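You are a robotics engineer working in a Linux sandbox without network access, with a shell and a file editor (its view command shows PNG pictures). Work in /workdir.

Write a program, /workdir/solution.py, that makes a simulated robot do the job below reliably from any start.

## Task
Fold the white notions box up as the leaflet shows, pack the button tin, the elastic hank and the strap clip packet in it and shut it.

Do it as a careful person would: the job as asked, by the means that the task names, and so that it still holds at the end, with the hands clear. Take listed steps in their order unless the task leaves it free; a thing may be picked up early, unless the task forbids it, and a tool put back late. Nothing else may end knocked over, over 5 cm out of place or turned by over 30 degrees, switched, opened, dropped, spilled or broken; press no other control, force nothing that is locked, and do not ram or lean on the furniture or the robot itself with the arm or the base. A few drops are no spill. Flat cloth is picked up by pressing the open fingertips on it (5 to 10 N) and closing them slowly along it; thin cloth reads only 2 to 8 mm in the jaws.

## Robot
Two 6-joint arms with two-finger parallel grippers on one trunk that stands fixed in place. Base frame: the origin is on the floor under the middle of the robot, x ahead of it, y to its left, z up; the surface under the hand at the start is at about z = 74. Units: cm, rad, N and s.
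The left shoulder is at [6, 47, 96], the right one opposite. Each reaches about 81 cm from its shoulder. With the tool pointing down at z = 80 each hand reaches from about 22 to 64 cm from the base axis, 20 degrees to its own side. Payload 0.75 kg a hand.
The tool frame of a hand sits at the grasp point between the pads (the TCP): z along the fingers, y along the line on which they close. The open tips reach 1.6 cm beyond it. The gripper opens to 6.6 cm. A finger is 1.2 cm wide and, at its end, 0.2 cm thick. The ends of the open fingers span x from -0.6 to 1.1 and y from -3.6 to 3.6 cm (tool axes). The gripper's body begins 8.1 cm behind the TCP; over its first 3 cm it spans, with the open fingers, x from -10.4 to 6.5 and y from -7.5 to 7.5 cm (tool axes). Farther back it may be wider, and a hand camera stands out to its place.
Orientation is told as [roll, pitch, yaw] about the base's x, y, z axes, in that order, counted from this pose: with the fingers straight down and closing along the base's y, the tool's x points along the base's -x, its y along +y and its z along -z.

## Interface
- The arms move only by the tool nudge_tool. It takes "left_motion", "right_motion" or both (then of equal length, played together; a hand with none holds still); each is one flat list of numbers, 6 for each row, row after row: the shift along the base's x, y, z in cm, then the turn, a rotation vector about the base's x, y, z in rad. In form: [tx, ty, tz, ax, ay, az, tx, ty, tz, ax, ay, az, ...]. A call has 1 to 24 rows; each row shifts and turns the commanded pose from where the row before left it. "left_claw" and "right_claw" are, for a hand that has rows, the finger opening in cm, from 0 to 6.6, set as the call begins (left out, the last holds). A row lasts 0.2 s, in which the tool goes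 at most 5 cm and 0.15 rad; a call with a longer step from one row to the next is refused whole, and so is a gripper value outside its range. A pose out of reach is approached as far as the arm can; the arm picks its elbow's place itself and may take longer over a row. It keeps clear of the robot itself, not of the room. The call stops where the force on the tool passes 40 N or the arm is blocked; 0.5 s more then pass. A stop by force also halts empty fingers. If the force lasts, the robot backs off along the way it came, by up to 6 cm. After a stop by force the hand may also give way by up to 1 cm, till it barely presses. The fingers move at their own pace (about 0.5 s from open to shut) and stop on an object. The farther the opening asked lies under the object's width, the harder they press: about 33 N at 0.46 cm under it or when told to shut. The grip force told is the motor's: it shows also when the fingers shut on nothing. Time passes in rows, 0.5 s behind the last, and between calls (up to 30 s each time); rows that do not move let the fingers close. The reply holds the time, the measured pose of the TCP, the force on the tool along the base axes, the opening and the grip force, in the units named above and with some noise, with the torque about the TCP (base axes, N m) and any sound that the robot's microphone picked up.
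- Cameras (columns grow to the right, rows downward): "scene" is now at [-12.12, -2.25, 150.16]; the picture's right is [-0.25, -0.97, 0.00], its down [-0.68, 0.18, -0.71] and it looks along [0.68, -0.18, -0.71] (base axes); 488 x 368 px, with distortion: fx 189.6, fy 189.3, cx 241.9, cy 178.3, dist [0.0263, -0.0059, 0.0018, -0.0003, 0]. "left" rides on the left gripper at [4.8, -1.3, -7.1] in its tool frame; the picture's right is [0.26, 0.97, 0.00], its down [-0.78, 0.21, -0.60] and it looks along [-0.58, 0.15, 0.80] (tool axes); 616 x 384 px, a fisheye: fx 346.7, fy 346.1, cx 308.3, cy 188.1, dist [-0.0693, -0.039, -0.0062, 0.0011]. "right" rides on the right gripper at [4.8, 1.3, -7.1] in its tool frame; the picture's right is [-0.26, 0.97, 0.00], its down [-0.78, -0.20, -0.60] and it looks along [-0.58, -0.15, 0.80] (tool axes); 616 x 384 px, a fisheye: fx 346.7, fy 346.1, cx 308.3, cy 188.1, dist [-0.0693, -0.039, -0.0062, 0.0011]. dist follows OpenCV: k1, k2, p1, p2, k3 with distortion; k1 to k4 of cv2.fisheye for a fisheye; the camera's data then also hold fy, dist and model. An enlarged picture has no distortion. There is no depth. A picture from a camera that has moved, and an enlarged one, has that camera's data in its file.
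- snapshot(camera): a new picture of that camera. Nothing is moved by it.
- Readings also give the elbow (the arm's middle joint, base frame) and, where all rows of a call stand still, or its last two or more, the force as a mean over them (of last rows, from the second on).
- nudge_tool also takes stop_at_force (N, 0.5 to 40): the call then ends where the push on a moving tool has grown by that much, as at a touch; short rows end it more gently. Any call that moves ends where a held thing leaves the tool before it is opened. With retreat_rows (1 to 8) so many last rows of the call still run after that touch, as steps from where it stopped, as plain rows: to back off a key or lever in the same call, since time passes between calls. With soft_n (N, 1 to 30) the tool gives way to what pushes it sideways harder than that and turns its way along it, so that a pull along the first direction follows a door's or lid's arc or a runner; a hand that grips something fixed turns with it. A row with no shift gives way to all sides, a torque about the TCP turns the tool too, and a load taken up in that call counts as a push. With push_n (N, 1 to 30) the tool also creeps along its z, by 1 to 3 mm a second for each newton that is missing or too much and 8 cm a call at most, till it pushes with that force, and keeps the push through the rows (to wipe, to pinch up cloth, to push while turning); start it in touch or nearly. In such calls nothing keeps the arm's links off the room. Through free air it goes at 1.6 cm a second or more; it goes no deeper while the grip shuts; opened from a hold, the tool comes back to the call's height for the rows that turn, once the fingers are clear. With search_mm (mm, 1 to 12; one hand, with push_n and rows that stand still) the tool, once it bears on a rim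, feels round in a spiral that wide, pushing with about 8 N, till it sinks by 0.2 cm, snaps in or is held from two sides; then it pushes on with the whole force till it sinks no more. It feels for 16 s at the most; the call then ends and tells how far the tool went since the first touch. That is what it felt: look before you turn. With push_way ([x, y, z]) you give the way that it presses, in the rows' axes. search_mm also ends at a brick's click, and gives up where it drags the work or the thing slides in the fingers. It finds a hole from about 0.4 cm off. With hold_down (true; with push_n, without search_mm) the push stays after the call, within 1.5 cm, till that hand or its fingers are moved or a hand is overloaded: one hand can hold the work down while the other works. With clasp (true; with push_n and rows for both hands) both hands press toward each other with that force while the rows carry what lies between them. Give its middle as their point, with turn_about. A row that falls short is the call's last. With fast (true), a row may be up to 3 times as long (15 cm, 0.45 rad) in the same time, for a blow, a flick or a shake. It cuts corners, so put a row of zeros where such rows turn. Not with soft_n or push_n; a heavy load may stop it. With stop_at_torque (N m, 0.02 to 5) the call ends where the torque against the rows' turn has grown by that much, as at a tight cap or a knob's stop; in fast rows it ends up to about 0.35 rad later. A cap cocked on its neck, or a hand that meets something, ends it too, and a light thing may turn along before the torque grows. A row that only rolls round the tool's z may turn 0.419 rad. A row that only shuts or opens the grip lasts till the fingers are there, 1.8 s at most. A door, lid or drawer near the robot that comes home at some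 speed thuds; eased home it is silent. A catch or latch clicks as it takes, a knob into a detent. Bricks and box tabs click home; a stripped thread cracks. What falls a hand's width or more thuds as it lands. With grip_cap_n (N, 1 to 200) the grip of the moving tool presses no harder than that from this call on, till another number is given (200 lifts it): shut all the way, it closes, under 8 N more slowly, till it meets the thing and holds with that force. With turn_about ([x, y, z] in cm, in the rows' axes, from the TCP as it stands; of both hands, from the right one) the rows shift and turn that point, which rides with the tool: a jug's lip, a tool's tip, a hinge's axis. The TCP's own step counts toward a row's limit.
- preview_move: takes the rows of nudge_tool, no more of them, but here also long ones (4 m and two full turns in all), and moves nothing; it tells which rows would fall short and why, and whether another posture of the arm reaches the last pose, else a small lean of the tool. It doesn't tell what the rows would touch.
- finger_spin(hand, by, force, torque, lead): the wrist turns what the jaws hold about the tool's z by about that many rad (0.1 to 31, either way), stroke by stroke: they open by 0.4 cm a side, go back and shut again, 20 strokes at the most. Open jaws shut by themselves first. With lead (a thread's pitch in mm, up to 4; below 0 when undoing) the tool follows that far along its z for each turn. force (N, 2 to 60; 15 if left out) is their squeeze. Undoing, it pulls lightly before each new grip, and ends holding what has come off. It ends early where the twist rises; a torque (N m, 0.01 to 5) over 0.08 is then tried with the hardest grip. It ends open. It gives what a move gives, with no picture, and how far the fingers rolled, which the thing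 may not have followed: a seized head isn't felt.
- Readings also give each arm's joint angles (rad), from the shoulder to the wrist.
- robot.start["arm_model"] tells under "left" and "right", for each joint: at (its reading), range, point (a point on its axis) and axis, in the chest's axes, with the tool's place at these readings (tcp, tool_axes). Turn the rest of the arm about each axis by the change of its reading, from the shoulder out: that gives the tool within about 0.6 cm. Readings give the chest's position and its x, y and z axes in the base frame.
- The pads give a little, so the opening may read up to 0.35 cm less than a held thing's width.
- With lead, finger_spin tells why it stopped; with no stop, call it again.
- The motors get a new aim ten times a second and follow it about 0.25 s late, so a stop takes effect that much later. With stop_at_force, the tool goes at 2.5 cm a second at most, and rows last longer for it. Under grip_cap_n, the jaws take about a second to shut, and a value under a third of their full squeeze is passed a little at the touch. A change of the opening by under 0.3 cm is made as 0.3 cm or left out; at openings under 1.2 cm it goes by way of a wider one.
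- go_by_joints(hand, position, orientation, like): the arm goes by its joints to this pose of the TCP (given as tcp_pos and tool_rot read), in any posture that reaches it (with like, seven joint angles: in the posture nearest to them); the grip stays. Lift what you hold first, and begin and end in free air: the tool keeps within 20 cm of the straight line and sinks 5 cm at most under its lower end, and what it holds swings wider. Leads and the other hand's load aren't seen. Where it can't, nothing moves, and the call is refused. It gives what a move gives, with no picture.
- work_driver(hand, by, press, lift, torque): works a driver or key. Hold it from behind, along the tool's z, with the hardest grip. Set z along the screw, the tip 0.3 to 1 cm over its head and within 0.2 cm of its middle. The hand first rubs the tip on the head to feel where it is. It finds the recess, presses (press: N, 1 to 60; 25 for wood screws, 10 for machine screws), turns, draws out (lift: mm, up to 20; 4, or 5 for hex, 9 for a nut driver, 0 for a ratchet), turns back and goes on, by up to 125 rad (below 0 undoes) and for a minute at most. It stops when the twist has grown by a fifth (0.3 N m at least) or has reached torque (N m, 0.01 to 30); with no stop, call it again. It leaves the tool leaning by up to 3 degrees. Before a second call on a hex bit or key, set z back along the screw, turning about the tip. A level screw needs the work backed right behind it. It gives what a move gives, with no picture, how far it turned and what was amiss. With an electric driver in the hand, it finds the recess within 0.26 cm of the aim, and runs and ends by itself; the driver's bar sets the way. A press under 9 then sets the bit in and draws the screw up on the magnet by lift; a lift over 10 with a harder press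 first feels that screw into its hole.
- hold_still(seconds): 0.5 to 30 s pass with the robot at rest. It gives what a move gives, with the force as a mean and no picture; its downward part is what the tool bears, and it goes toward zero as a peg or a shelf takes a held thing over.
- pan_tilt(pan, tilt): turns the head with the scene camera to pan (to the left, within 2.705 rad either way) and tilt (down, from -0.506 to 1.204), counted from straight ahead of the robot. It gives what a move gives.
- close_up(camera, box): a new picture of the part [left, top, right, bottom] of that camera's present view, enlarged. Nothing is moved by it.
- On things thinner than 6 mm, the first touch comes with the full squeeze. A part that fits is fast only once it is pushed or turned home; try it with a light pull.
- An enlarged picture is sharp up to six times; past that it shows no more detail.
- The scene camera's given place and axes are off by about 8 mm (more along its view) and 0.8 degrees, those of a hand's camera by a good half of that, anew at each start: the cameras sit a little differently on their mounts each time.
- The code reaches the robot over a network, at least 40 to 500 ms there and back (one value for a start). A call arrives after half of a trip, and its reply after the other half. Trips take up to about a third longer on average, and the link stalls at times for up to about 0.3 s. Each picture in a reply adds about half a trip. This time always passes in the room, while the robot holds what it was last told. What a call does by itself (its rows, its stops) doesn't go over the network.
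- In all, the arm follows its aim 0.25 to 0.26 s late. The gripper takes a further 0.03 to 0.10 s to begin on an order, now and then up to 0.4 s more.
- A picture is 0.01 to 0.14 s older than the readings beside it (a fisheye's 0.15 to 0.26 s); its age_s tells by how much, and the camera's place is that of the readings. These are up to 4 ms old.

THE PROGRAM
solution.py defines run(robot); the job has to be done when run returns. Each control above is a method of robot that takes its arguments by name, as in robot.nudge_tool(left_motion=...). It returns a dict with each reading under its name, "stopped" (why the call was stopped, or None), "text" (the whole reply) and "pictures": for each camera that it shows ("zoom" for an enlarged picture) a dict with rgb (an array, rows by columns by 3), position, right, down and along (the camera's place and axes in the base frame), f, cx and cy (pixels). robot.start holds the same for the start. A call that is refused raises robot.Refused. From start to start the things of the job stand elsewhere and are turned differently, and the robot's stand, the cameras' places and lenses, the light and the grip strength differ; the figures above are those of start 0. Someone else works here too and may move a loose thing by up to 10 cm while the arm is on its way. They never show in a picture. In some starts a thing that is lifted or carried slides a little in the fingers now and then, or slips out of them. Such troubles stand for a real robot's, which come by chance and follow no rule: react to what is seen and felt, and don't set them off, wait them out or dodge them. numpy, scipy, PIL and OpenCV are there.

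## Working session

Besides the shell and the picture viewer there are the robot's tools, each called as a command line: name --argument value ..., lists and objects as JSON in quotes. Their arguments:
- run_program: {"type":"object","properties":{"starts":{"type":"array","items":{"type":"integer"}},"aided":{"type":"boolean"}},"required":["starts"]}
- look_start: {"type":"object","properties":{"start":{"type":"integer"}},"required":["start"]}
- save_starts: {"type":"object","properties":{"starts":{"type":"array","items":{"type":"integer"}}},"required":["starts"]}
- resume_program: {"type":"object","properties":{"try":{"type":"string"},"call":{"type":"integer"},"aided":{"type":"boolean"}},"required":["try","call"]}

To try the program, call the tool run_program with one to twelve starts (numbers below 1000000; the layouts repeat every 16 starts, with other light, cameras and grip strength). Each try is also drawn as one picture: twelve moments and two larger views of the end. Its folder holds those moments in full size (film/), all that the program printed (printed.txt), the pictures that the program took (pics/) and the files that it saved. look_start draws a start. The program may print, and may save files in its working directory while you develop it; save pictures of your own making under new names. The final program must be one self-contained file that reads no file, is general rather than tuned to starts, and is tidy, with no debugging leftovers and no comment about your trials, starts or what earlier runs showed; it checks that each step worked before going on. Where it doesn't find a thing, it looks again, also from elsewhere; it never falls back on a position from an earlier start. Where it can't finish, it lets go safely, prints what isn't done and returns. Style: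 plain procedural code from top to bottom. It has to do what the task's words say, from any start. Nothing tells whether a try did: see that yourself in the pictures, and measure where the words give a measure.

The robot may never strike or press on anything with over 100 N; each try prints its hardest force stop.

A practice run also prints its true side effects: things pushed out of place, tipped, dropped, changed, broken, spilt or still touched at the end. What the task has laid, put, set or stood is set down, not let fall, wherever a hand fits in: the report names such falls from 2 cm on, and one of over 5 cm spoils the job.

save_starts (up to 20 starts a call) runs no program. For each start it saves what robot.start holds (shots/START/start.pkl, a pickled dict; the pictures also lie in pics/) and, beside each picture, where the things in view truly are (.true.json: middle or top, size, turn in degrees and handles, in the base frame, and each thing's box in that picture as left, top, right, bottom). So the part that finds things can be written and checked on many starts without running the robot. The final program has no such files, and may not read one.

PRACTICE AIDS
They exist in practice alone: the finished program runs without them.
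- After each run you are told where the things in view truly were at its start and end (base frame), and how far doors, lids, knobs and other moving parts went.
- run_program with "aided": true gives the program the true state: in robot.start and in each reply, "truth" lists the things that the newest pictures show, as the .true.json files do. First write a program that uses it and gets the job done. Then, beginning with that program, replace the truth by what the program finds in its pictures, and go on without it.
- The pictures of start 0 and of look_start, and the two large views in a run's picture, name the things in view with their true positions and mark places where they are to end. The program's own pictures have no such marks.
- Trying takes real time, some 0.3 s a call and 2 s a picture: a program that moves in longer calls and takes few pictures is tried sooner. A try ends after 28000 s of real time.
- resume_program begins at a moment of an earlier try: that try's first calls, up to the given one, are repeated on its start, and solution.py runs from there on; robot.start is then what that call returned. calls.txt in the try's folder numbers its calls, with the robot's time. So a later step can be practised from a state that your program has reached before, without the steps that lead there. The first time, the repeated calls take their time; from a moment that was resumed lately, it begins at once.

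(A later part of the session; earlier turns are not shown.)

```bash
cd /workdir && cat ed.py && cat src/d_vision.py src/e_start.py
```

```text
def sub(path, old, new, count=1):
    path='/workdir/'+path
    s=open(path).read()
    assert old in s, (path, old)
    open(path,'w').write(s.replace(old,new,count))
def between(path, start, end, new):
    path='/workdir/'+path
    s=open(path).read()
    a=s.index(start); b=s.index(end,a+1) if end else len(s)
    open(path,'w').write(s[:a]+new+s[b:])
# ---------------------------------------------------------------- cameras

MOUNT_AT = np.array([4.82, 1.28, -7.09])
MOUNT_AXES = np.array([[-0.2560, 0.9667, 0.0], [-0.7758, -0.2054, -0.5966], [-0.5767, -0.1528, 0.8026]]).T


def project(cam, points):
    """Pixels of points of the base frame."""
    d = np.atleast_2d(points) - cam['position']
    x, y, z = d @ cam['right'], d @ cam['down'], d @ cam['along']
    k = cam.get('dist')
    if cam.get('model') == 'fisheye':
        r = np.hypot(x, y) + 1e-12
        t = np.minimum(np.arctan2(r, z), 1.25)
        scale = t * (1 + k[0] * t ** 2 + k[1] * t ** 4 + k[2] * t ** 6 + k[3] * t ** 8) / r
        u, v = x * scale, y * scale
    else:
        u, v = x / z, y / z
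        if cam.get('model') == 'radial':
            r2 = u * u + v * v
            scale = 1 + k[0] * r2 + k[1] * r2 ** 2 + k[4] * r2 ** 3
            u, v = (u * scale + 2 * k[2] * u * v + k[3] * (r2 + 2 * u * u),
                    v * scale + k[2] * (r2 + 2 * v * v) + 2 * k[3] * u * v)
    return np.column_stack([cam['cx'] + cam['f'] * u, cam['cy'] + cam.get('fy', cam['f']) * v])


def placed(picture, position, axes):
    return dict(picture, position=position, right=axes[:, 0], down=axes[:, 1], along=axes[:, 2])


def in_view(cam, points, border=4):
    rows, cols = cam['rgb'].shape[:2]
    u, v = project(cam, points).T
    d = points - cam['position']
    ahead = d @ cam['along'] > 0.52 * np.linalg.norm(d, axis=1)
    return ahead & (u > border) & (u < cols - 1 - border) & (v > border) & (v < rows - 1 - border)


def hidden_by(solid, eye, points, margin):
    """Which of the sight lines to the points pass through the convex solid."""
    planes = ConvexHull(solid).equations
    start = planes[:, :3] @ eye + planes[:, 3] - margin
    rate = (points - eye) @ planes[:, :3].T
    t = -start / np.where(np.abs(rate) < 1e-9, 1e-9, rate)
    return np.where(rate < 0, t, 0).max(1).clip(0) < np.where(rate >= 0, t, 1).min(1).clip(None, 1)


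def finger_solids(width):
    return [np.array([(x, side * (y + width / 2), z) for x, y, z in FINGER]) for side in (-1, 1)]


def robot_solids(hand):
    """Convex pieces of an arm and its hand, as they stand now."""
    p, R, _, points = chain(hand, read_joints(hand) + offset(hand))
    solids = [np.array(s) @ R.T + p for s in finger_solids(opening(hand)) + HAND_BODY]
    cube = np.array(block((-4, 4), (-4, 4), (-4, 4)))
    return solids + [np.vstack([points[a] + cube, points[b] + cube]) for a, b in ((1, 2), (2, 4))]


def log_colours(picture, white=1.0):
    return np.log(cv2.GaussianBlur((picture['rgb'] / white).astype(np.float32), (0, 0), 0.7) + 8)


def shade(picture):
    """Log brightness in blue, less for what is warmer in colour than the white card, like its brown cut or wood."""
    red, _, blue = np.moveaxis(log_colours(picture), 2, 0)
    white = np.percentile((red - blue)[blue >= np.percentile(blue, 93)], 25)
    return blue - 1.5 * np.maximum(0, red - blue - white - 0.04)


def find_edges(image, at, normal, reach):
    """Along each normal, the best step from light to dark: its offset, its height and its light side."""
    offsets = np.arange(-reach - 2, reach + 2.1, 0.5)
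    q = at[:, None] + offsets[None, :, None] * normal[:, None]
    line = map_coordinates(image, [q[..., 1], q[..., 0]], order=1, mode='nearest')
    drop, offsets = line[:, :-4] - line[:, 4:], offsets[2:-2]
    peak = (drop[:, 1:-1] >= drop[:, :-2]) & (drop[:, 1:-1] >= drop[:, 2:])
    k = (peak * np.minimum(drop[:, 1:-1], 0.35) * np.exp(-0.5 * (offsets[1:-1] / reach) ** 2)).argmax(1) + 1
    i = np.arange(len(k))
    a, b, c = drop[i, k - 1], drop[i, k], drop[i, k + 1]
    between = 0.5 * np.clip(0.5 * (a - c) / (a - 2 * b + c - 1e-9), -1, 1)
    return offsets[k] + between, b * peak[i, k - 1], line[i, k - 1]


def edge_normals(cam, points, along, out):
    """Pixels of edge points and the normals there that point to the outer side."""
    at = project(cam, points)
    tangent = project(cam, points + 0.01 * along) - at
    normal = np.column_stack([tangent[:, 1], -tangent[:, 0]]) / (np.linalg.norm(tangent, axis=1)[:, None] + 1e-12)
    return at, normal * np.sign(((project(cam, points + 0.01 * out) - at) * normal).sum(1))[:, None]


def finger_edges(width):
    """Points on the outline of the open fingertips in the tool frame, and the ways along and into them."""
    points, along, inward = [], [], []
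    for side in (-1, 1):
        for start, way, length, into in (((0.785, width / 2 + 0.2, 1.6), (0.229, 0.349, -1), 2.6, (-1, 0, 0)),
                                         ((-0.183, width / 2, 1.6), (-0.344, 0.09, -1), 2.6, (0, 1, 0)),
                                         ((-0.183, width / 2, 1.6), (1, 0, 0), 0.97, (0, 1, 0))):
            flip = np.array([1, side, 1])
            for t in np.arange(0.15, length - 0.1, 0.12):
                points.append(flip * (np.array(start) + t * np.array(way)))
                along.append(flip * way)
                inward.append(flip * into)
    return np.array(points), np.array(along), np.array(inward)


def find_mount(hand, pictures):
    """Where the hand's camera sits, from the outline of the open fingers before the lightest that was seen behind them."""
    flip = np.diag([1.0, 1.0 if hand == 'right' else -1.0, 1.0])
    axes = flip @ MOUNT_AXES @ np.diag([flip[1, 1], 1.0, 1.0])
    points, along, inward = finger_edges(np.mean([picture['width'] for picture in pictures]))
    image = np.max([log_colours(picture).mean(2) for picture in pictures], axis=0)
    silhouette = np.maximum(image, np.percentile(image, 90) - 0.5)
    prior = np.diag(1 / np.array([0.3, 0.3, 0.7, 0.005, 0.005, 0.007]) ** 2)

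    def camera(e):
        return placed(pictures[0], flip @ MOUNT_AT + axes @ e[:3], axes @ turn(e[3:]))

    e = np.zeros(6)
    for reach in (40, 40, 30, 18, 10, 5, 3, 2):
        at, normal = edge_normals(camera(e), points, along, inward)
        found, height, _ = find_edges(silhouette if reach > 5 else image, at, normal, reach)
        target, scale = at + found[:, None] * normal, max(0.5, reach / 4)
        for _ in range(3):
            miss, *nudged = [((project(camera(e + d), points) - target) * normal).sum(1)
                             for d in [np.zeros(6), *(1e-5 * np.eye(6))]]
            J = (np.array(nudged) - miss).T / 1e-5
            weight = (height > 0.15) / (scale ** 2 + miss ** 2)
            e = e - np.linalg.solve(J.T @ (weight[:, None] * J) + prior, J.T @ (weight * miss) + prior @ e)
    if np.mean((height > 0.3) & (np.abs(miss) < 1)) < 0.75:
        raise Trouble(f'the {hand} camera does not show the fingers')
    return camera(e)['position'], axes @ turn(e[3:])


def take(camera):
    """A picture, with what is needed to work out where it was taken from."""
    picture = dict(note(S.robot.snapshot(camera=camera))['pictures'][camera], source=camera)
    picture['solids'] = [s for hand in HANDS if hand != camera for s in robot_solids(hand)]
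    if camera == 'scene':
        S.overview = picture
    else:
        picture.update(joints=read_joints(camera), width=opening(camera))
    return picture


def take_close(centre, half_width):
    """An enlarged picture from the head camera, round a point of the base frame."""
    cam = camera_of(S.overview, S.x)[0]
    u, v = project(cam, centre)[0]
    w = half_width * cam['f'] / ((centre - cam['position']) @ cam['along'])
    rows, cols = cam['rgb'].shape[:2]
    u, v = np.clip(u, w, cols - w), np.clip(v, 0.75 * w, rows - 0.75 * w)
    box = [int(u - w), int(v - 0.75 * w), int(u + w), int(v + 0.75 * w)]
    picture = dict(note(S.robot.close_up(camera='scene', box=box))['pictures']['zoom'], source='scene')
    picture['solids'] = [s for hand in HANDS for s in robot_solids(hand)]
    return picture


def take_box():
    return take_close(at_box([0, -7, 0]), 32)


def camera_of(picture, x, slack=0.0):
    """The camera of a picture as it truly stood, the own fingers before it, and the axes of its errors."""
    hand = picture['source']
    if hand == 'scene':
        position = picture['position'] + x[HEAD][:3]
        axes = turn(x[HEAD][3:]) @ np.column_stack([picture['right'], picture['down'], picture['along']])
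        return placed(picture, position, axes), [], (np.eye(3), np.tile(position, (3, 1)))
    p, R, axes, points = chain(hand, picture['joints'] + x[OFFSET[hand]] + slack)
    at, mount = S.arm[hand].mount
    return placed(picture, p + R @ at, R @ mount), [s @ R.T + p for s in finger_solids(picture['width'])], (axes, points)


# ---------------------------------------------------------------- seeing the box

SLACK = np.radians([0.12, 0.15, 0.25, 0.25, 0.3, 0.3])


def box_edges(picture, x, slack, margin):
    """The visible edge points: their numbers, places on their panels, pixels and normals towards the dark side."""
    cam, fingers, _ = camera_of(picture, x, slack)
    frames = panel_frames(x[PLACE], x[FOLDS])
    seen, local, along, dark = seen_edges(frames, cam['position'])
    points = carried(frames, EDGE_PANEL, local)
    seen &= in_view(cam, points)
    for solid in fingers:
        seen &= ~hidden_by(solid, cam['position'], points, margin)
    for solid in picture['solids']:
        seen &= ~hidden_by(solid, cam['position'], points, margin + 0.2)
    return (np.flatnonzero(seen), local[seen], *edge_normals(cam, points[seen], along[seen], dark[seen]))


def edge_rates(picture, x, slack, which, local, normal):
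    """Pixels of edge points, how they move along their normals with each unknown, and pixels per cm."""
    cam, _, (axes, pivots) = camera_of(picture, x, slack)
    frames = panel_frames(x[PLACE], x[FOLDS])
    panels = EDGE_PANEL[which]
    points = carried(frames, panels, local)
    at = project(cam, points)
    slope = np.column_stack([((project(cam, points + 1e-3 * e) - at) * normal).sum(1) * 1e3 for e in np.eye(3)])

    def about(axes, pivots):
        return np.einsum('nki,ni->nk', np.cross(axes[None], points[:, None] - pivots[None]), slope)

    J = np.zeros((len(points), len(x) + 6))
    J[:, :2] = slope[:, :2]
    J[:, 2:3] = about(UP[None], frames[1][:1])
    hinges = np.einsum('kij,kj->ki', frames[0], HINGE)
    J[:, FOLDS] = about(hinges, carried(frames, np.arange(len(NAMES)), PIVOT)) * CARRIES[panels]
    if picture['source'] == 'scene':
        J[:, HEAD] = -np.hstack([slope, about(axes, pivots)])
    else:
        J[:, OFFSET[picture['source']]] = J[:, -6:] = -about(axes, pivots)
    return at, J, np.linalg.norm(slope, axis=1)


def fit_box(picture, start, reach):
    """Fit the belief to a picture from a first guess, searching this many pixels for each edge."""
    size = len(S.x)
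    mean = np.r_[S.x, np.zeros(6)]
    prior = np.zeros((size + 6, size + 6))
    prior[:size, :size] = np.linalg.inv(S.cov)
    prior[size:, size:] = np.diag(SLACK ** -2)
    z = np.r_[start, np.zeros(6)]
    image = shade(picture)
    lit = np.percentile(image, 97) - 1.2
    fit = SimpleNamespace(share=0.0, count=0, score=-np.inf, picture=picture)
    for reach in [r for r in (40, 30, 20, 12, 8, 5, 3, 2, 2) if r <= reach]:
        which, local, at, normal = box_edges(picture, z[:size], z[size:], 0.1 + 0.01 * reach)
        if len(which) < 25:
            return fit
        found, height, light = find_edges(image, at, normal, reach)
        target, clear = at + found[:, None] * normal, (height > 0.12) & (light > lit)
        for _ in range(3):
            at, J, zoom = edge_rates(picture, z[:size], z[size:], which, local, normal)
            miss = ((at - target) * normal).sum(1)
            spread = np.hypot(max(0.4, reach / 4), 0.025 * zoom)
            weight = clear / (spread ** 2 + miss ** 2) / 6
            information = J.T @ (weight[:, None] * J) + prior
            z = z - np.linalg.solve(information, J.T @ (weight * miss) + prior @ (z - mean))
    fit.x, fit.slack, fit.cov = z[:size], z[size:], np.linalg.inv(information)[:size, :size]
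    fit.which, fit.at, fit.good = which, at, clear & (np.abs(miss) < 2.4 * spread)
    fit.share, fit.count = fit.good.mean(), fit.good.sum()
    fit.surprise = np.sqrt((z - mean) @ prior @ (z - mean))
    fit.score = fit.count - (~fit.good).sum() - fit.surprise ** 2
    return fit


def shows(fit, name):
    """Whether a fit rests on enough edge points of a panel and of those that hang on it."""
    good = fit.good[CARRIES[EDGE_PANEL[fit.which], NAMES.index(name)]]
    return good.sum() >= 6 and good.mean() > 0.6


def assume(guess):
    for name, angle in guess.items():
        expect(name, angle, 40)


def best_fit(picture, guesses=({},), tries=14):
    """The best of several fits. They start from guesses of some folds' angles and from places strewn widely."""
    assume(guesses[0])
    strew = np.linalg.cholesky(S.cov) @ np.random.default_rng(0).standard_normal((len(S.x), tries))
    strew[[FOLDS.start + NAMES.index(name) for name in guesses[0]]] *= 0.15
    best = None
    for n in range(tries):
        assume(guesses[n % len(guesses)])
        fit = fit_box(picture, S.x + strew[:, n] * (n >= len(guesses)), 30)
        if best is None or fit.score > best.score:
            best = fit
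        if n + 1 >= len(guesses) and best.share > 0.88 and best.surprise < 4 and all(shows(best, k) for k in guesses[0]):
            break
    assume(guesses[0])
    return best


def accept(fit):
    """Believe a fit. A camera's first fit also tells, by the card's colour, what white looks like to it."""
    S.x, S.cov, source = fit.x, fit.cov, fit.picture['source']
    if source in HANDS:
        S.arm[source].slack = fit.slack
    if source not in S.white:
        light = np.moveaxis(cv2.dilate(fit.picture['rgb'], np.ones((5, 5))), 2, 0)
        card = np.median([map_coordinates(c, fit.at[fit.good].T[::-1], order=0) for c in light], axis=1)
        S.white[source] = card / card[1]


GRID = 0.5
GRID_CORNER = np.array([5.0, -65.0])
GRID_SHAPE = (150, 260)


def from_above(cam, image, level):
    """An image resampled on a grid at this height: rows run along x, columns along y."""
    cells = np.indices(GRID_SHAPE).reshape(2, -1).T * GRID + GRID_CORNER
    pixels = project(cam, np.column_stack([cells, np.full(len(cells), level)])).astype(np.float32)
    return cv2.remap(image, pixels.reshape(*GRID_SHAPE, 2), None, cv2.INTER_LINEAR)


def cover(shapes, eye, level):
    """The cells of the grid that these outlines cover for the eye."""
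    mask = np.zeros(GRID_SHAPE, np.uint8)
    for points in shapes:
        flat = eye[:2] + (points - eye)[:, :2] * ((level - eye[2]) / (points[:, 2:] - eye[2]))
        cells = ((flat - GRID_CORNER) / GRID)[:, ::-1]
        cv2.fillConvexPoly(mask, cv2.convexHull((cells * 16).astype(np.int32)), 1, shift=4)
    return mask


def box_outlines(place):
    Rs, ts = panel_frames(place, S.x[FOLDS])
    return [np.array(PANELS[name][3]) @ Rs[k][:, :2].T + ts[k] for k, name in enumerate(NAMES)]


def search_box(picture, swing, within):
    """The place at which the box's outline matches a picture of the head camera best."""
    cam, level = camera_of(picture, S.x)[0], TABLE + 2 * HALF
    image = from_above(cam, shade(picture), level)
    dark, light = np.percentile(image[50:100, 70:190], [25, 85])
    image = np.clip((image - (dark + light) / 2) / (light - dark), -0.35, 0.35)
    image[cover(picture['solids'], cam['position'], level) > 0] = 0
    spectrum = np.fft.rfft2(image)
    shifts = np.stack(np.meshgrid(*[np.fft.fftfreq(n, 1 / n) * GRID for n in GRID_SHAPE], indexing='ij'), -1)
    best = (-np.inf, None)
    for yaw in S.x[2] + np.radians(np.arange(-swing, swing + 1, 2.0)):
        mask = cover(box_outlines(np.r_[S.x[:2], yaw]), cam['position'], level).astype(np.float32)
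        rim = mask - cv2.GaussianBlur(mask, (0, 0), 3)
        score = np.fft.irfft2(spectrum * np.conj(np.fft.rfft2(rim)), GRID_SHAPE)
        score[np.linalg.norm(shifts, axis=2) > within] = -np.inf
        if score.max() > best[0]:
            best = (score.max(), np.r_[S.x[:2] + shifts.reshape(-1, 2)[score.argmax()], yaw])
    return best[1]


def find_box(guesses=({},), swing=30, within=14):
    """Find the box with the head camera, wherever near its last place it now lies."""
    S.x[PLACE] = search_box(take('scene'), swing, within)
    loosen(2.0)
    fit = best_fit(take_box(), guesses)
    if fit.share < 0.6 or fit.count < 60:
        return False
    accept(fit)
    return True


def study(picture, guesses=({},)):
    """Bring the belief up to date from a picture. Returns the fit, or None if the box isn't seen."""
    fit = best_fit(picture, guesses)
    if fit.share < 0.78:
        before = S.x.copy(), S.cov.copy()
        again = best_fit(picture, guesses) if find_box(guesses) else fit
        if again.score > fit.score:
            fit = again
        else:
            S.x, S.cov = before
    if fit.share < 0.6 or fit.count < 40:
        return None
    accept(fit)
    return fit


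def see_box():
    """Bring the box's place up to date with the head camera."""
    loosen(0.5, 1.0)
    if not study(take_box()):
        raise Trouble('the box is not to be seen')
# ---------------------------------------------------------------- getting about

SIGN = {'left': 1, 'right': -1}
SHOULDER = {hand: np.array([6.0, 47.0 * SIGN[hand], 96.0]) for hand in HANDS}
WORK_PLACE = np.array([38.0, 3.5, 0.0])
FREE_SPOT = (4.0, -5.5)


def leaning(hand, point, lean):
    """Tool axes that lean by this many degrees towards the hand's shoulder, with the wrist not rolled."""
    away = unit((point - SHOULDER[hand]) * [1, 1, 0])
    return tool_axes(away * np.sin(np.radians(lean)) - UP * np.cos(np.radians(lean)), np.cross(UP, away))


def tip_pose(point, R):
    return point - R @ TIP, R


def raised(pose, by):
    return pose[0] + by * UP, pose[1]


def rise(hand, height):
    """Go straight up until the fingertips are this high over the table."""
    pose = pose_aimed(hand)
    missing = TABLE + height - (pose[0] + pose[1] @ TIP)[2]
    if missing > 0.3:
        glide(hand, [raised(pose, missing)], 2.0, push=0)
        in_free_air(hand)


def go(hand, pose, claw=None, height=9.0):
    """Swing the hand to a pose in free air by way of this height, over whatever stands between."""
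    rise(hand, height)
    missing = max(0.0, TABLE + height - (pose[0] + pose[1] @ TIP)[2])
    stopped = travel({hand: raised(pose, missing)}, None if claw is None else {hand: claw})
    if missing and not stopped:
        stopped = glide(hand, [pose], 2.0)
        in_free_air(hand)
    if stopped:
        raise Trouble(f'the {hand} hand was stopped on its way')


def park(*hands):
    for hand in hands:
        rise(hand, 9.0)
    travel({hand: (np.array([28.0, 36.0 * SIGN[hand], 100.0]), tool_axes(-UP, [0, 1, 0])) for hand in hands})


# ---------------------------------------------------------------- getting ready

def get_ready():
    """Find the blank, and learn from looks at it where each hand truly is."""
    travel({hand: (np.array([28.0, 36.0 * SIGN[hand], 100.0]), tool_axes(-UP, [0, 1, 0])) for hand in HANDS},
           dict.fromkeys(HANDS, OPEN))
    for pan in (0.0, 0.25, -0.25):
        note(S.robot.pan_tilt(pan=pan, tilt=0.9))
        S.x[PLACE] = 42.0, 3.0, 0.0
        if find_box(swing=70, within=25):
            break
    else:
        raise Trouble('the flat box is not to be seen')
    for hand in HANDS:
        s, pictures = SIGN[hand], []
        for point, fingers, closing in (([36, 8 * s, 94], [0.15, -0.25 * s, -1], [s, 0.6, 0]),
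                                        ([36, 4 * s, 84], [0.2, -0.35 * s, -1], [s, 0.6, 0]),
                                        ([33, 6 * s, 82], [0.05, -0.1 * s, -1], [0, 1, 0]),
                                        ([40, 4 * s, 82], [0.3, -0.5 * s, -1], [s, -0.4, 0])):
            travel({hand: tip_pose(np.array(point, float), tool_axes(fingers, closing))})
            pictures.append(take(hand))
        park(hand)
        S.arm[hand].mount = find_mount(hand, pictures)
        if sum(study(picture) is not None for picture in pictures) < 2:
            raise Trouble(f'the {hand} hand does not see the box')
    for item in THINGS:
        find_thing(item)


def lies_at(place, within):
    return np.linalg.norm(S.x[:2] - place[:2]) < within and abs(S.x[2] - place[2]) < 0.06 * within


def slide_box(goal=WORK_PLACE):
    """Press a fingertip on each end of the box and slide it to where both hands reach all of it.

    A finger that has only a short way to go presses lightly, so that the card turns under it.
    """
    on_floor = FREE_SPOT if is_packed(HANK) else (4.0, 1.5)
    spots = {'left': on_floor if fold('front wall') > 5 else (0.0, 11.0), 'right': (0.0, -22.0)}

    def spot(hand, place):
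        return turn(UP * place[2]) @ [*spots[hand], 0.0] + [*place[:2], TABLE + 2 * HALF]

    def paths(points, pace):
        return {hand: line_path(hand, [tip_pose(p, axes[hand]) for p in points(hand)], pace) for hand in HANDS}

    for attempt in range(7):
        if lies_at(goal, 1.0 if attempt < 4 else 2.0):
            return park(*HANDS)
        clear_the_way(goal)
        start = S.x[PLACE].copy()
        axes = {hand: easiest(hand, [leaning(hand, spot(hand, start), lean) for lean in (0, 8, 16, 24, 32)],
                              lambda R: [tip_pose(spot(hand, place), R) for place in (start, goal)]) for hand in HANDS}
        travel({hand: tip_pose(spot(hand, start) + 6.5 * UP, axes[hand]) for hand in HANDS}, dict.fromkeys(HANDS, 0.0))
        loosen(0.2)
        if not study(take_box()) or not lies_at(start, 1.5):
            continue
        start = S.x[PLACE].copy()
        ways = {hand: spot(hand, goal) - spot(hand, start) for hand in HANDS}
        longest = max(np.linalg.norm(way) for way in ways.values())
        pushes = {hand: (5.5 * way - max(3 * longest, 10 * np.linalg.norm(way)) * UP) / longest for hand, way in ways.items()}
        drive(paths(lambda hand: [spot(hand, start)], 1.2))
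        drive(paths(lambda hand: [spot(hand, start)] * 3, 1.0), pushes={hand: pushes[hand] * UP for hand in HANDS})
        drive(paths(lambda hand: [spot(hand, p) for p in np.linspace(start, goal, int(longest / 0.7) + 3)], 3.0), pushes=pushes)
        for h in HANDS: show(h, 'slid')
        drive(paths(lambda hand: [spot(hand, goal)] * 2 + [spot(hand, goal) + 6.5 * UP], 1.5), pushes=dict.fromkeys(HANDS, 0))
        for hand in HANDS:
            in_free_air(hand)
        S.x[PLACE] = goal
        loosen(2.0)
        study(take_box())
    raise Trouble('the box does not slide into reach')
```

```bash
cd /workdir && cat src/f_crease.py src/h_front.py
```

```text
# ---------------------------------------------------------------- holding the card down

PRESS = 27.0


def on_panel(name, point, angles=None):
    """Where a point of the flat blank, given with its height over the card's middle, is, or is at other fold angles."""
    folds = np.radians([(angles or {}).get(n, fold(n)) for n in NAMES])
    Rs, ts = panel_frames(S.x[PLACE], folds)
    return Rs[NAMES.index(name)] @ np.asarray(point, float) + ts[NAMES.index(name)]


def press_down(hand):
    """Press where the hand stands, and correct the press by what the motors feel."""
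    if not glide(hand, [pose_aimed(hand)] * 4, push=-20 * UP):
        missing = np.clip(PRESS - S.reading[hand + '_force'][2], -5, 14)
        glide(hand, [pose_aimed(hand)] * 3, push=-(20 + missing) * UP)


def hold_down(hand, spot, height=0.45, lean=0.7):
    """Press the shut fingertips on a spot of the box, leaning clear of the other hand, which then lets go."""
    if S.holder == hand:
        if spot == S.spot:
            return
        let_up()
    pose = box_pose([*spot, height], [0, -lean * SIGN[hand], -1], [0, 1, 0])
    go(hand, raised(pose, 1.5), 0.0)
    settle(hand, raised(pose, 1.5), 0.3)
    glide(hand, [pose], 0.7)
    press_down(hand)
    if S.holder:
        let_up()
    S.holder, S.spot = hand, spot


def keep_holding():
    """Make sure that the box is held, and bring the press back, which a stop of the other hand takes away."""
    if np.linalg.norm(in_box(tip_now(S.holder))[:2] - S.spot) > 3.0 or not lies_at(WORK_PLACE, 3.0):
        raise Trouble('the box has been moved')
    if not S.arm[S.holder].push.any():
        press_down(S.holder)


def let_up():
    hand, S.holder = S.holder, None
    glide(hand, [pose_aimed(hand)] * 3 + [raised(pose_aimed(hand), 3.0)], 1.5, push=0)
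    in_free_air(hand)
    park(hand)


# ---------------------------------------------------------------- folding a panel up

KEPT = 0.6


def crease_job(hand, name, at, reach, closing, pitch=0.0, base=0.0):
    """The hand meets the crease at this point, closing this way and pitched so; the edge lies that far out.

    The front wall has the inner wall standing off it at an angle; its own length is then the base.
    """
    return SimpleNamespace(hand=hand, name=name, at=np.array(at), reach=reach, closing=closing, pitch=pitch, base=base)


def section(job):
    """Where the hand meets a crease, on the table, and the level way out across it."""
    return at_box([*job.at, 0]), box_axes() @ np.r_[PANELS[job.name][2], 0.0]


def ray(angle):
    return np.array([np.cos(np.radians(angle)), np.sin(np.radians(angle))])


def slope(job, angle):
    """How steeply the card stands at its edge when it is pushed to this angle of the crease."""
    bent = fold('wall top') + fold('inner wall') + np.clip(2.5 * (angle - fold(job.name)), 0, 18)
    return angle + bent * (job.base > 0)


def on_face(job, angle, from_edge=0.0):
    """A point on the card's outer face in the section across its crease: outwards, and up from the table."""
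    steep = slope(job, angle)
    return np.array([0, HALF]) + job.base * ray(angle) + (job.reach - from_edge) * ray(steep) + HALF * ray(steep - 90)


def finger_corner(job, width=OPEN):
    """The corner of the outer finger's pad that is lowest, or else nearest to the card, in the tool frame."""
    (cx, cy), (ox, oy) = job.closing, PANELS[job.name][2]
    corner = np.sign(job.pitch or cx * oy - cy * ox)
    return np.array([TIP[0] - 0.5 * corner, np.sign(cx * ox + cy * oy) * width / 2, TIP[2]])


def finger_pose(job, place, roll=-8.0, width=OPEN):
    """The pose with the outer fingertip at a place of the section and the hand rolled inwards about the crease."""
    point, out = section(job)
    R = tool_axes(-UP, box_axes() @ np.r_[job.closing, 0.0]) @ turn([0, np.radians(job.pitch), 0])
    R = turn(np.cross(out, UP) * np.radians(roll)) @ R
    return point + place[0] * out + place[1] * UP - R @ finger_corner(job, width), R


def finger_place(job, side=1):
    """Where in the section the outer fingertip is, or with a side of -1 the inner one."""
    point, out = section(job)
    off = tip_now(job.hand, finger_corner(job, side * opening(job.hand))) - point
    return np.array([off @ out, off[2]])


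def come_down(hand, pose):
    """Bring the open hand from over a pose to just above it."""
    glide(hand, [raised(pose, max(1.0, pose_aimed(hand)[0][2] - pose[0][2])), raised(pose, 1.0)], 1.5, OPEN)
    in_free_air(hand)
    settle(hand, raised(pose, 1.0))


def play(job, steps):
    """Play steps of the section, each a place of the outer fingertip, its push and the hand's roll."""
    out = section(job)[1]
    return follow(job.hand, [(finger_pose(job, place, roll), force[0] * out + force[1] * UP) for place, force, roll in steps])


def meet_edge(job, place, force, roll):
    """Come down outside the card's edge and push against it."""
    hand, outside, down = job.hand, place + [0.6, 0], np.array([0, -5.0 * (place[1] < 0.1)])
    come_down(hand, finger_pose(job, outside, roll))
    return play(job, [(outside + [0, 0.5], 0 * down, roll)] + [(outside, down, roll)] * 2
                + [(outside + t * (place - outside), down + t * force, roll) for t in (0.3, 0.6, 1, 1)])


def leave_edge(job):
    outside = finger_place(job) + [1.5, 0]
    glide(job.hand, [finger_pose(job, outside), finger_pose(job, [outside[0], max(6.5, outside[1] + 3)])], 1.5, push=0)
    in_free_air(job.hand)


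def push_against_holder(job, poses, down, inwards):
    """Press down and push across the crease, while the holding hand pushes back so that the box doesn't slide."""
    out = section(job)[1]
    return drive({job.hand: line_path(job.hand, poses, 3.0), S.holder: line_path(S.holder, [pose_aimed(S.holder)], 3.0)},
                 pushes={job.hand: -down * UP - inwards * out, S.holder: S.arm[S.holder].push * UP + 0.55 * inwards * out})


def pinch_edge_up(job, effort):
    """Pinch a flat panel's edge against a fingertip that is pressed on the card, and roll the hand to lift it.

    The pressed fingertip's friction backs only a part of the squeeze that the edge needs; the arm adds the rest.
    Tells whether the arm was overloaded.
    """
    hand, across = job.hand, abs(np.dot(job.closing, PANELS[job.name][2]))
    stopped = meet_edge(job, np.array([job.reach, 0.0]), np.array([-7.0 * effort, 0.0]), -6)
    trace(job, 'met')
    inner = np.array([finger_place(job, -1)[0], 2 * HALF])
    press = 22 + np.clip(6 - S.reading[hand + '_force'][2], 0, 9)

    def pose(roll):
        width = OPEN - max(0, roll) / 60
        return finger_pose(job, inner + across * width * ray(roll), roll, width)

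    stopped = stopped or push_against_holder(job, [pose(roll) for roll in range(-6, 1)], effort * press, effort * 15)
    trace(job, 'pressed')
    stopped = stopped or glide(hand, [pose(roll) for roll in (0.5, 1, *range(2, 23, 2))], 3.0, OPEN - 2.4, grip_cap_n=20)
    trace(job, 'rolled')
    push_against_holder(job, [pose_aimed(hand)], 0, 0)
    glide(hand, [raised(pose_aimed(hand), 0.2)], 3.0, OPEN)
    glide(hand, [raised(pose(10), 1.0), raised(pose(-8), 6.5)], 2.0)
    in_free_air(hand)
    return bool(stopped)


def lift_edge(job, goal, inwards):
    """Push a fingertip against a flat panel's cut edge, take it up by friction till the crease gives, and ease it down."""
    def step(angle, torque):
        return on_face(job, angle), torque / job.reach * ray(angle + 90) - inwards * ray(angle), min(angle / 2 - 6, 15)

    steps = [step(angle, min(1.8 * angle, 25)) for angle in goal * np.linspace(0, 1, 17) ** 1.4]
    if not (meet_edge(job, *steps[0]) or play(job, steps)):
        trace(job, f'to {steps[-1][0]}', D.peek)
        note(S.robot.hold_still(seconds=6))
        trace(job, 'held', D.peek)
        play(job, [step(angle, 0) for angle in np.linspace(goal, 0.4 * goal, 10)])
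    trace(job, 'eased', D.peek)
    leave_edge(job)


def sweep_step(job, angle, start):
    """The step for a panel that stood at the start angle and is now at this one.

    The pad first takes the panel's edge along by friction; the fingertip then gets under the panel's face.
    """
    steep, edge = slope(job, angle), on_face(job, angle)
    under = np.interp(steep, [45, 80], [min(1.1, on_face(job, start)[1]), 1.1])
    share = np.interp(steep, [70, 90], [0, 1])
    place = (1 - share) * (edge - [0, under]) + share * on_face(job, angle, 1.1)
    lever = edge + share * (place - edge)
    torque = np.clip(angle - start, 0, 18 + 0.07 * angle)
    force = torque / (lever @ lever) * np.array([-lever[1], lever[0]]) - np.interp(steep, [20, 80], [8, 1]) * unit(lever)
    return place, force, np.interp(angle, [30, 70], [-8, -22 if job.base else -8])


def sweep(job, goal):
    """Fold a panel to the goal with the outer finger, keep it there till the crease has set, and let it go."""
    start = fold(job.name)
    stopped = meet_edge(job, *sweep_step(job, start, start))
    trace(job, 'at edge')
    angles = np.linspace(start, goal, int((goal - start) * (job.base + job.reach) / 25) + 2)[1:]
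    for part in (np.array_split(angles, 5) if D.peek else [angles]):
        stopped = stopped or play(job, [sweep_step(job, angle, start) for angle in part])
        trace(job, f'to {part[-1]:.0f} {sweep_step(job, part[-1], start)[0]}')
    if not stopped:
        note(S.robot.hold_still(seconds=12))
        trace(job, 'held', True)
        play(job, [sweep_step(job, angle, angle) for angle in np.linspace(goal, KEPT * goal - 15, 8)])
    leave_edge(job)


def views_from(hand, poses):
    """Pictures from those of the poses that the hand reaches, one after another, and last one from the head."""
    for pose in poses:
        if posture(hand, pose) is not None:
            glide(hand, [pose], 2.0, OPEN)
            in_free_air(hand)
            yield take(hand)
    yield take_box()


def inspect(hand, poses, guesses, votes=1):
    """See some folds, which should be near one of the guesses, from these poses in turn until so many views agree."""
    loosen(0.5, 2.0)
    seen = []
    for picture in views_from(hand, poses):
        fit = study(picture, guesses)
        if fit and all(shows(fit, name) for name in guesses[0]):
            seen.append([fold(name) for name in guesses[0]])
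            if (np.abs(np.subtract(seen, seen[-1])).max(1) < 6).sum() >= votes:
                return
    raise Trouble(f'the {" and ".join(guesses[0])} is not to be seen')


def look_at_crease(job, *angles):
    """Seen edge-on, a steep panel's edge is easily taken for its crease, so it needs a second view."""
    views = (([0.5, 6.5], -8), ([-2.0, 9.0], 4), ([5.0, 9.0], -16), ([3.0, 10.0], 8), ([0.0, 14.0], -12))
    inspect(job.hand, [finger_pose(job, *view) for view in views], [{job.name: angle} for angle in angles], 1 + (angles[0] > 60))


def skewed(job):
    """The job with the jaws turned aside so far that the wrist has room to roll them about the crease."""
    jobs = [SimpleNamespace(**dict(vars(job), closing=unit(np.add(job.closing, (0, skew))))) for skew in (0, 0.2, 0.35)]
    return easiest(job.hand, jobs, lambda j: [finger_pose(j, [j.reach, max(0, roll / 10)], roll) for roll in range(-8, 23, 5)], 0.15)


def approach(job):
    go(job.hand, finger_pose(job, [0.5, 6.5]), OPEN)
    look_at_crease(job, fold(job.name))


def crease(job, least, goal):
    """Fold a panel so far beyond upright that it springs back to no less than the least angle."""
    job, effort = skewed(job), 1.0
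    approach(job)
    for _ in range(10):
        start = fold(job.name)
        if start >= least:
            return
        keep_holding()
        if on_face(job, start)[1] < 0.45:
            effort = 0.87 * effort if pinch_edge_up(job, effort) else min(1.1, 1.05 * effort)
            look_at_crease(job, 12, 0, 25)
        else:
            sweep(job, goal)
            for ear in (name for name in NAMES if PANELS[name][0] == job.name and fold(name) < 30):
                expect(ear, -12, 12)
            look_at_crease(job, KEPT * goal, start, 70, 50, 30, 110)
            if 60 < fold(job.name) < least:
                goal += (least + 3 - fold(job.name)) / KEPT
    raise Trouble(f'the {job.name} does not stay folded')


NEAR_SIDE = crease_job('left', 'near side', (-8.15, 4), 4.2, (-1, 0), 16)
FAR_SIDE = crease_job('left', 'far side', (8.15, 4), 4.2, (-1, 0), 16)
WHOLE_BLANK = crease_job('left', 'near side', (8.15, 4), 20.5, (-1, 0), 16)


def tilt_blank():
    """Start the far side's crease with little force: press that side down and lift the blank by its near edge."""
    hold_down('right', (10.2, -3))
    approach(NEAR_SIDE)
    keep_holding()
    lift_edge(WHOLE_BLANK, 45, 10)
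    let_up()
    expect('near side', fold('near side'), 6)
    go('left', finger_pose(FAR_SIDE, [0.5, 6.5]), OPEN)
    look_at_crease(FAR_SIDE, 18, 0, 30)


def fold_sides():
    for _ in range(3):
        if fold('far side') < 7 and fold('near side') < 30:
            tilt_blank()
    hold_down('right', (0, -4))
    crease(NEAR_SIDE, 82, 148)
    crease(FAR_SIDE, 82, 157)


# ---------------------------------------------------------------- the front wall

FRONT = ('front wall', 'wall top', 'inner wall')
FRONT_LIFT = crease_job('left', 'wall top', (0, 12.95), 4.65, (0, 1))
FRONT_SWEEP = crease_job('left', 'front wall', (0, 8.65), 4.65, (0, 1), base=4.3)


def look_at_front(*guesses):
    views = [([3.5, 11], 0)] * int(guesses[0][0] > 30) + [([7, 10], -12), ([10, 12], -25), ([4, 15], -10)]
    poses = [finger_pose(FRONT_SWEEP, *view) for view in views]
    go('left', poses[0], OPEN, 10.0)
    inspect('left', poses, [dict(zip(FRONT, angles)) for angles in guesses])


def roll_pose(angles, width, gap=0.0):
    """The pose with the inner fingertip on the inner wall's outer face, for these angles of the three creases."""
    point = on_panel('inner wall', [0, 16.5, -HALF - gap], dict(zip(FRONT, angles)))
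    lean = np.radians(np.interp(sum(angles), [200, 260], [20, 0]))
    R = box_axes() @ tool_axes([0, -np.sin(lean), -np.cos(lean)], [0, 1, 0])
    corner = np.array([TIP[0], -width / 2 - np.interp(sum(angles), [150, 200], [0.2, 0]), TIP[2]])
    return point - R @ corner, R


def astride(width, height):
    """The pose with the outer finger against the upright front wall."""
    return box_pose([0, 8.75 - width / 2, height], -UP, [0, 1, 0])


def roll_over():
    """Push the inner wall over the ears with one finger, get the other behind the front wall, and shut them."""
    start = np.array([fold(name) for name in FRONT])
    pose = roll_pose(start, 4.4, 0.8)
    glide('left', [raised(pose, 4.0)], 2.0, 4.4)
    in_free_air('left')
    settle('left', raised(pose, 4.0), 0.25)
    upright = np.array([90, min(90, start[1] + 14), start[2] + 7])
    way = np.vstack([np.linspace(start, upright, 10), np.linspace(upright, [90, 90, max(28, upright[2])], 14)])
    glide('left', [pose], 1.0)
    glide('left', [roll_pose(angles, 4.4) for angles in way], 1.0)
    glide('left', [astride(3.5, height) for height in (3.4, 2.8, 2.3)], 1.0, 3.5, -9 * UP)
    glide('left', [astride(2.6, height) for height in (1.8, 1.3, 0.9)], 1.0, 2.6, -6 * UP)
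    glide('left', [astride(2.6, 0.55)] * 3, 1.0, push=0)
    for _ in range(3):
        glide('left', [astride(1.0, 0.55)] * 10, 1.0, 0.0, grip_cap_n=200)
        show('left', f'g {S.reading["left_grasp_force"]}'); peek((0, 6, 2))
        if opening('left') < 1.1:
            return True
    return False


def seat_tabs():
    """Draw the lightly shut fingers down the double wall, so that the inner wall's tabs click into their slots."""
    clicks = S.clicks
    for cap in (10, 14, 7):
        glide('left', [pose_aimed('left')] * 3, 1.0, 1.5)
        glide('left', [astride(1.0, 2.7)], 1.0)
        glide('left', [astride(1.0, 2.7)] * 6, 1.0, 0.0, grip_cap_n=cap)
        glide('left', [astride(1.0, 2.7)] * 2 + [astride(1.0, 1.6)], 0.25, push=-(10 + cap) * UP)
        show('left', f'g {S.reading["left_grasp_force"]}'); peek((0, 6, 2))
        glide('left', [pose_now('left')] * 3, 1.0, push=0)
        if S.clicks >= clicks + 2:
            break
    return S.clicks > clicks


def fold_front():
    hold_down('right', (0, -4))
    look_at_front(tuple(fold(name) for name in FRONT))
    for _ in range(9):
        start = tuple(fold(name) for name in FRONT)
        keep_holding()
        if on_face(FRONT_SWEEP, start[0])[1] < 0.45:
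            lift_edge(FRONT_LIFT, 52, 12)
            look_at_front((0, 18, 0), (0, 0, 0), (12, 0, 0), (0, 0, 22))
        elif start[0] < 35:
            sweep(FRONT_SWEEP, 92)
            look_at_front((50, 18, 0), (30, 40, 0), start)
        else:
            clicks = S.clicks
            if roll_over():
                seat_tabs()
            glide('left', [pose_aimed('left')] * 3, 1.0, 3.0)
            rise('left', 9.0)
            if S.clicks > clicks:
                for name, angle in zip(FRONT, (89.5, 82, 98)):
                    expect(name, angle, 1)
                return let_up()
            look_at_front((50, 55, 55), (50, 55, 30), start)
    raise Trouble('the tabs of the front wall do not click home')
```

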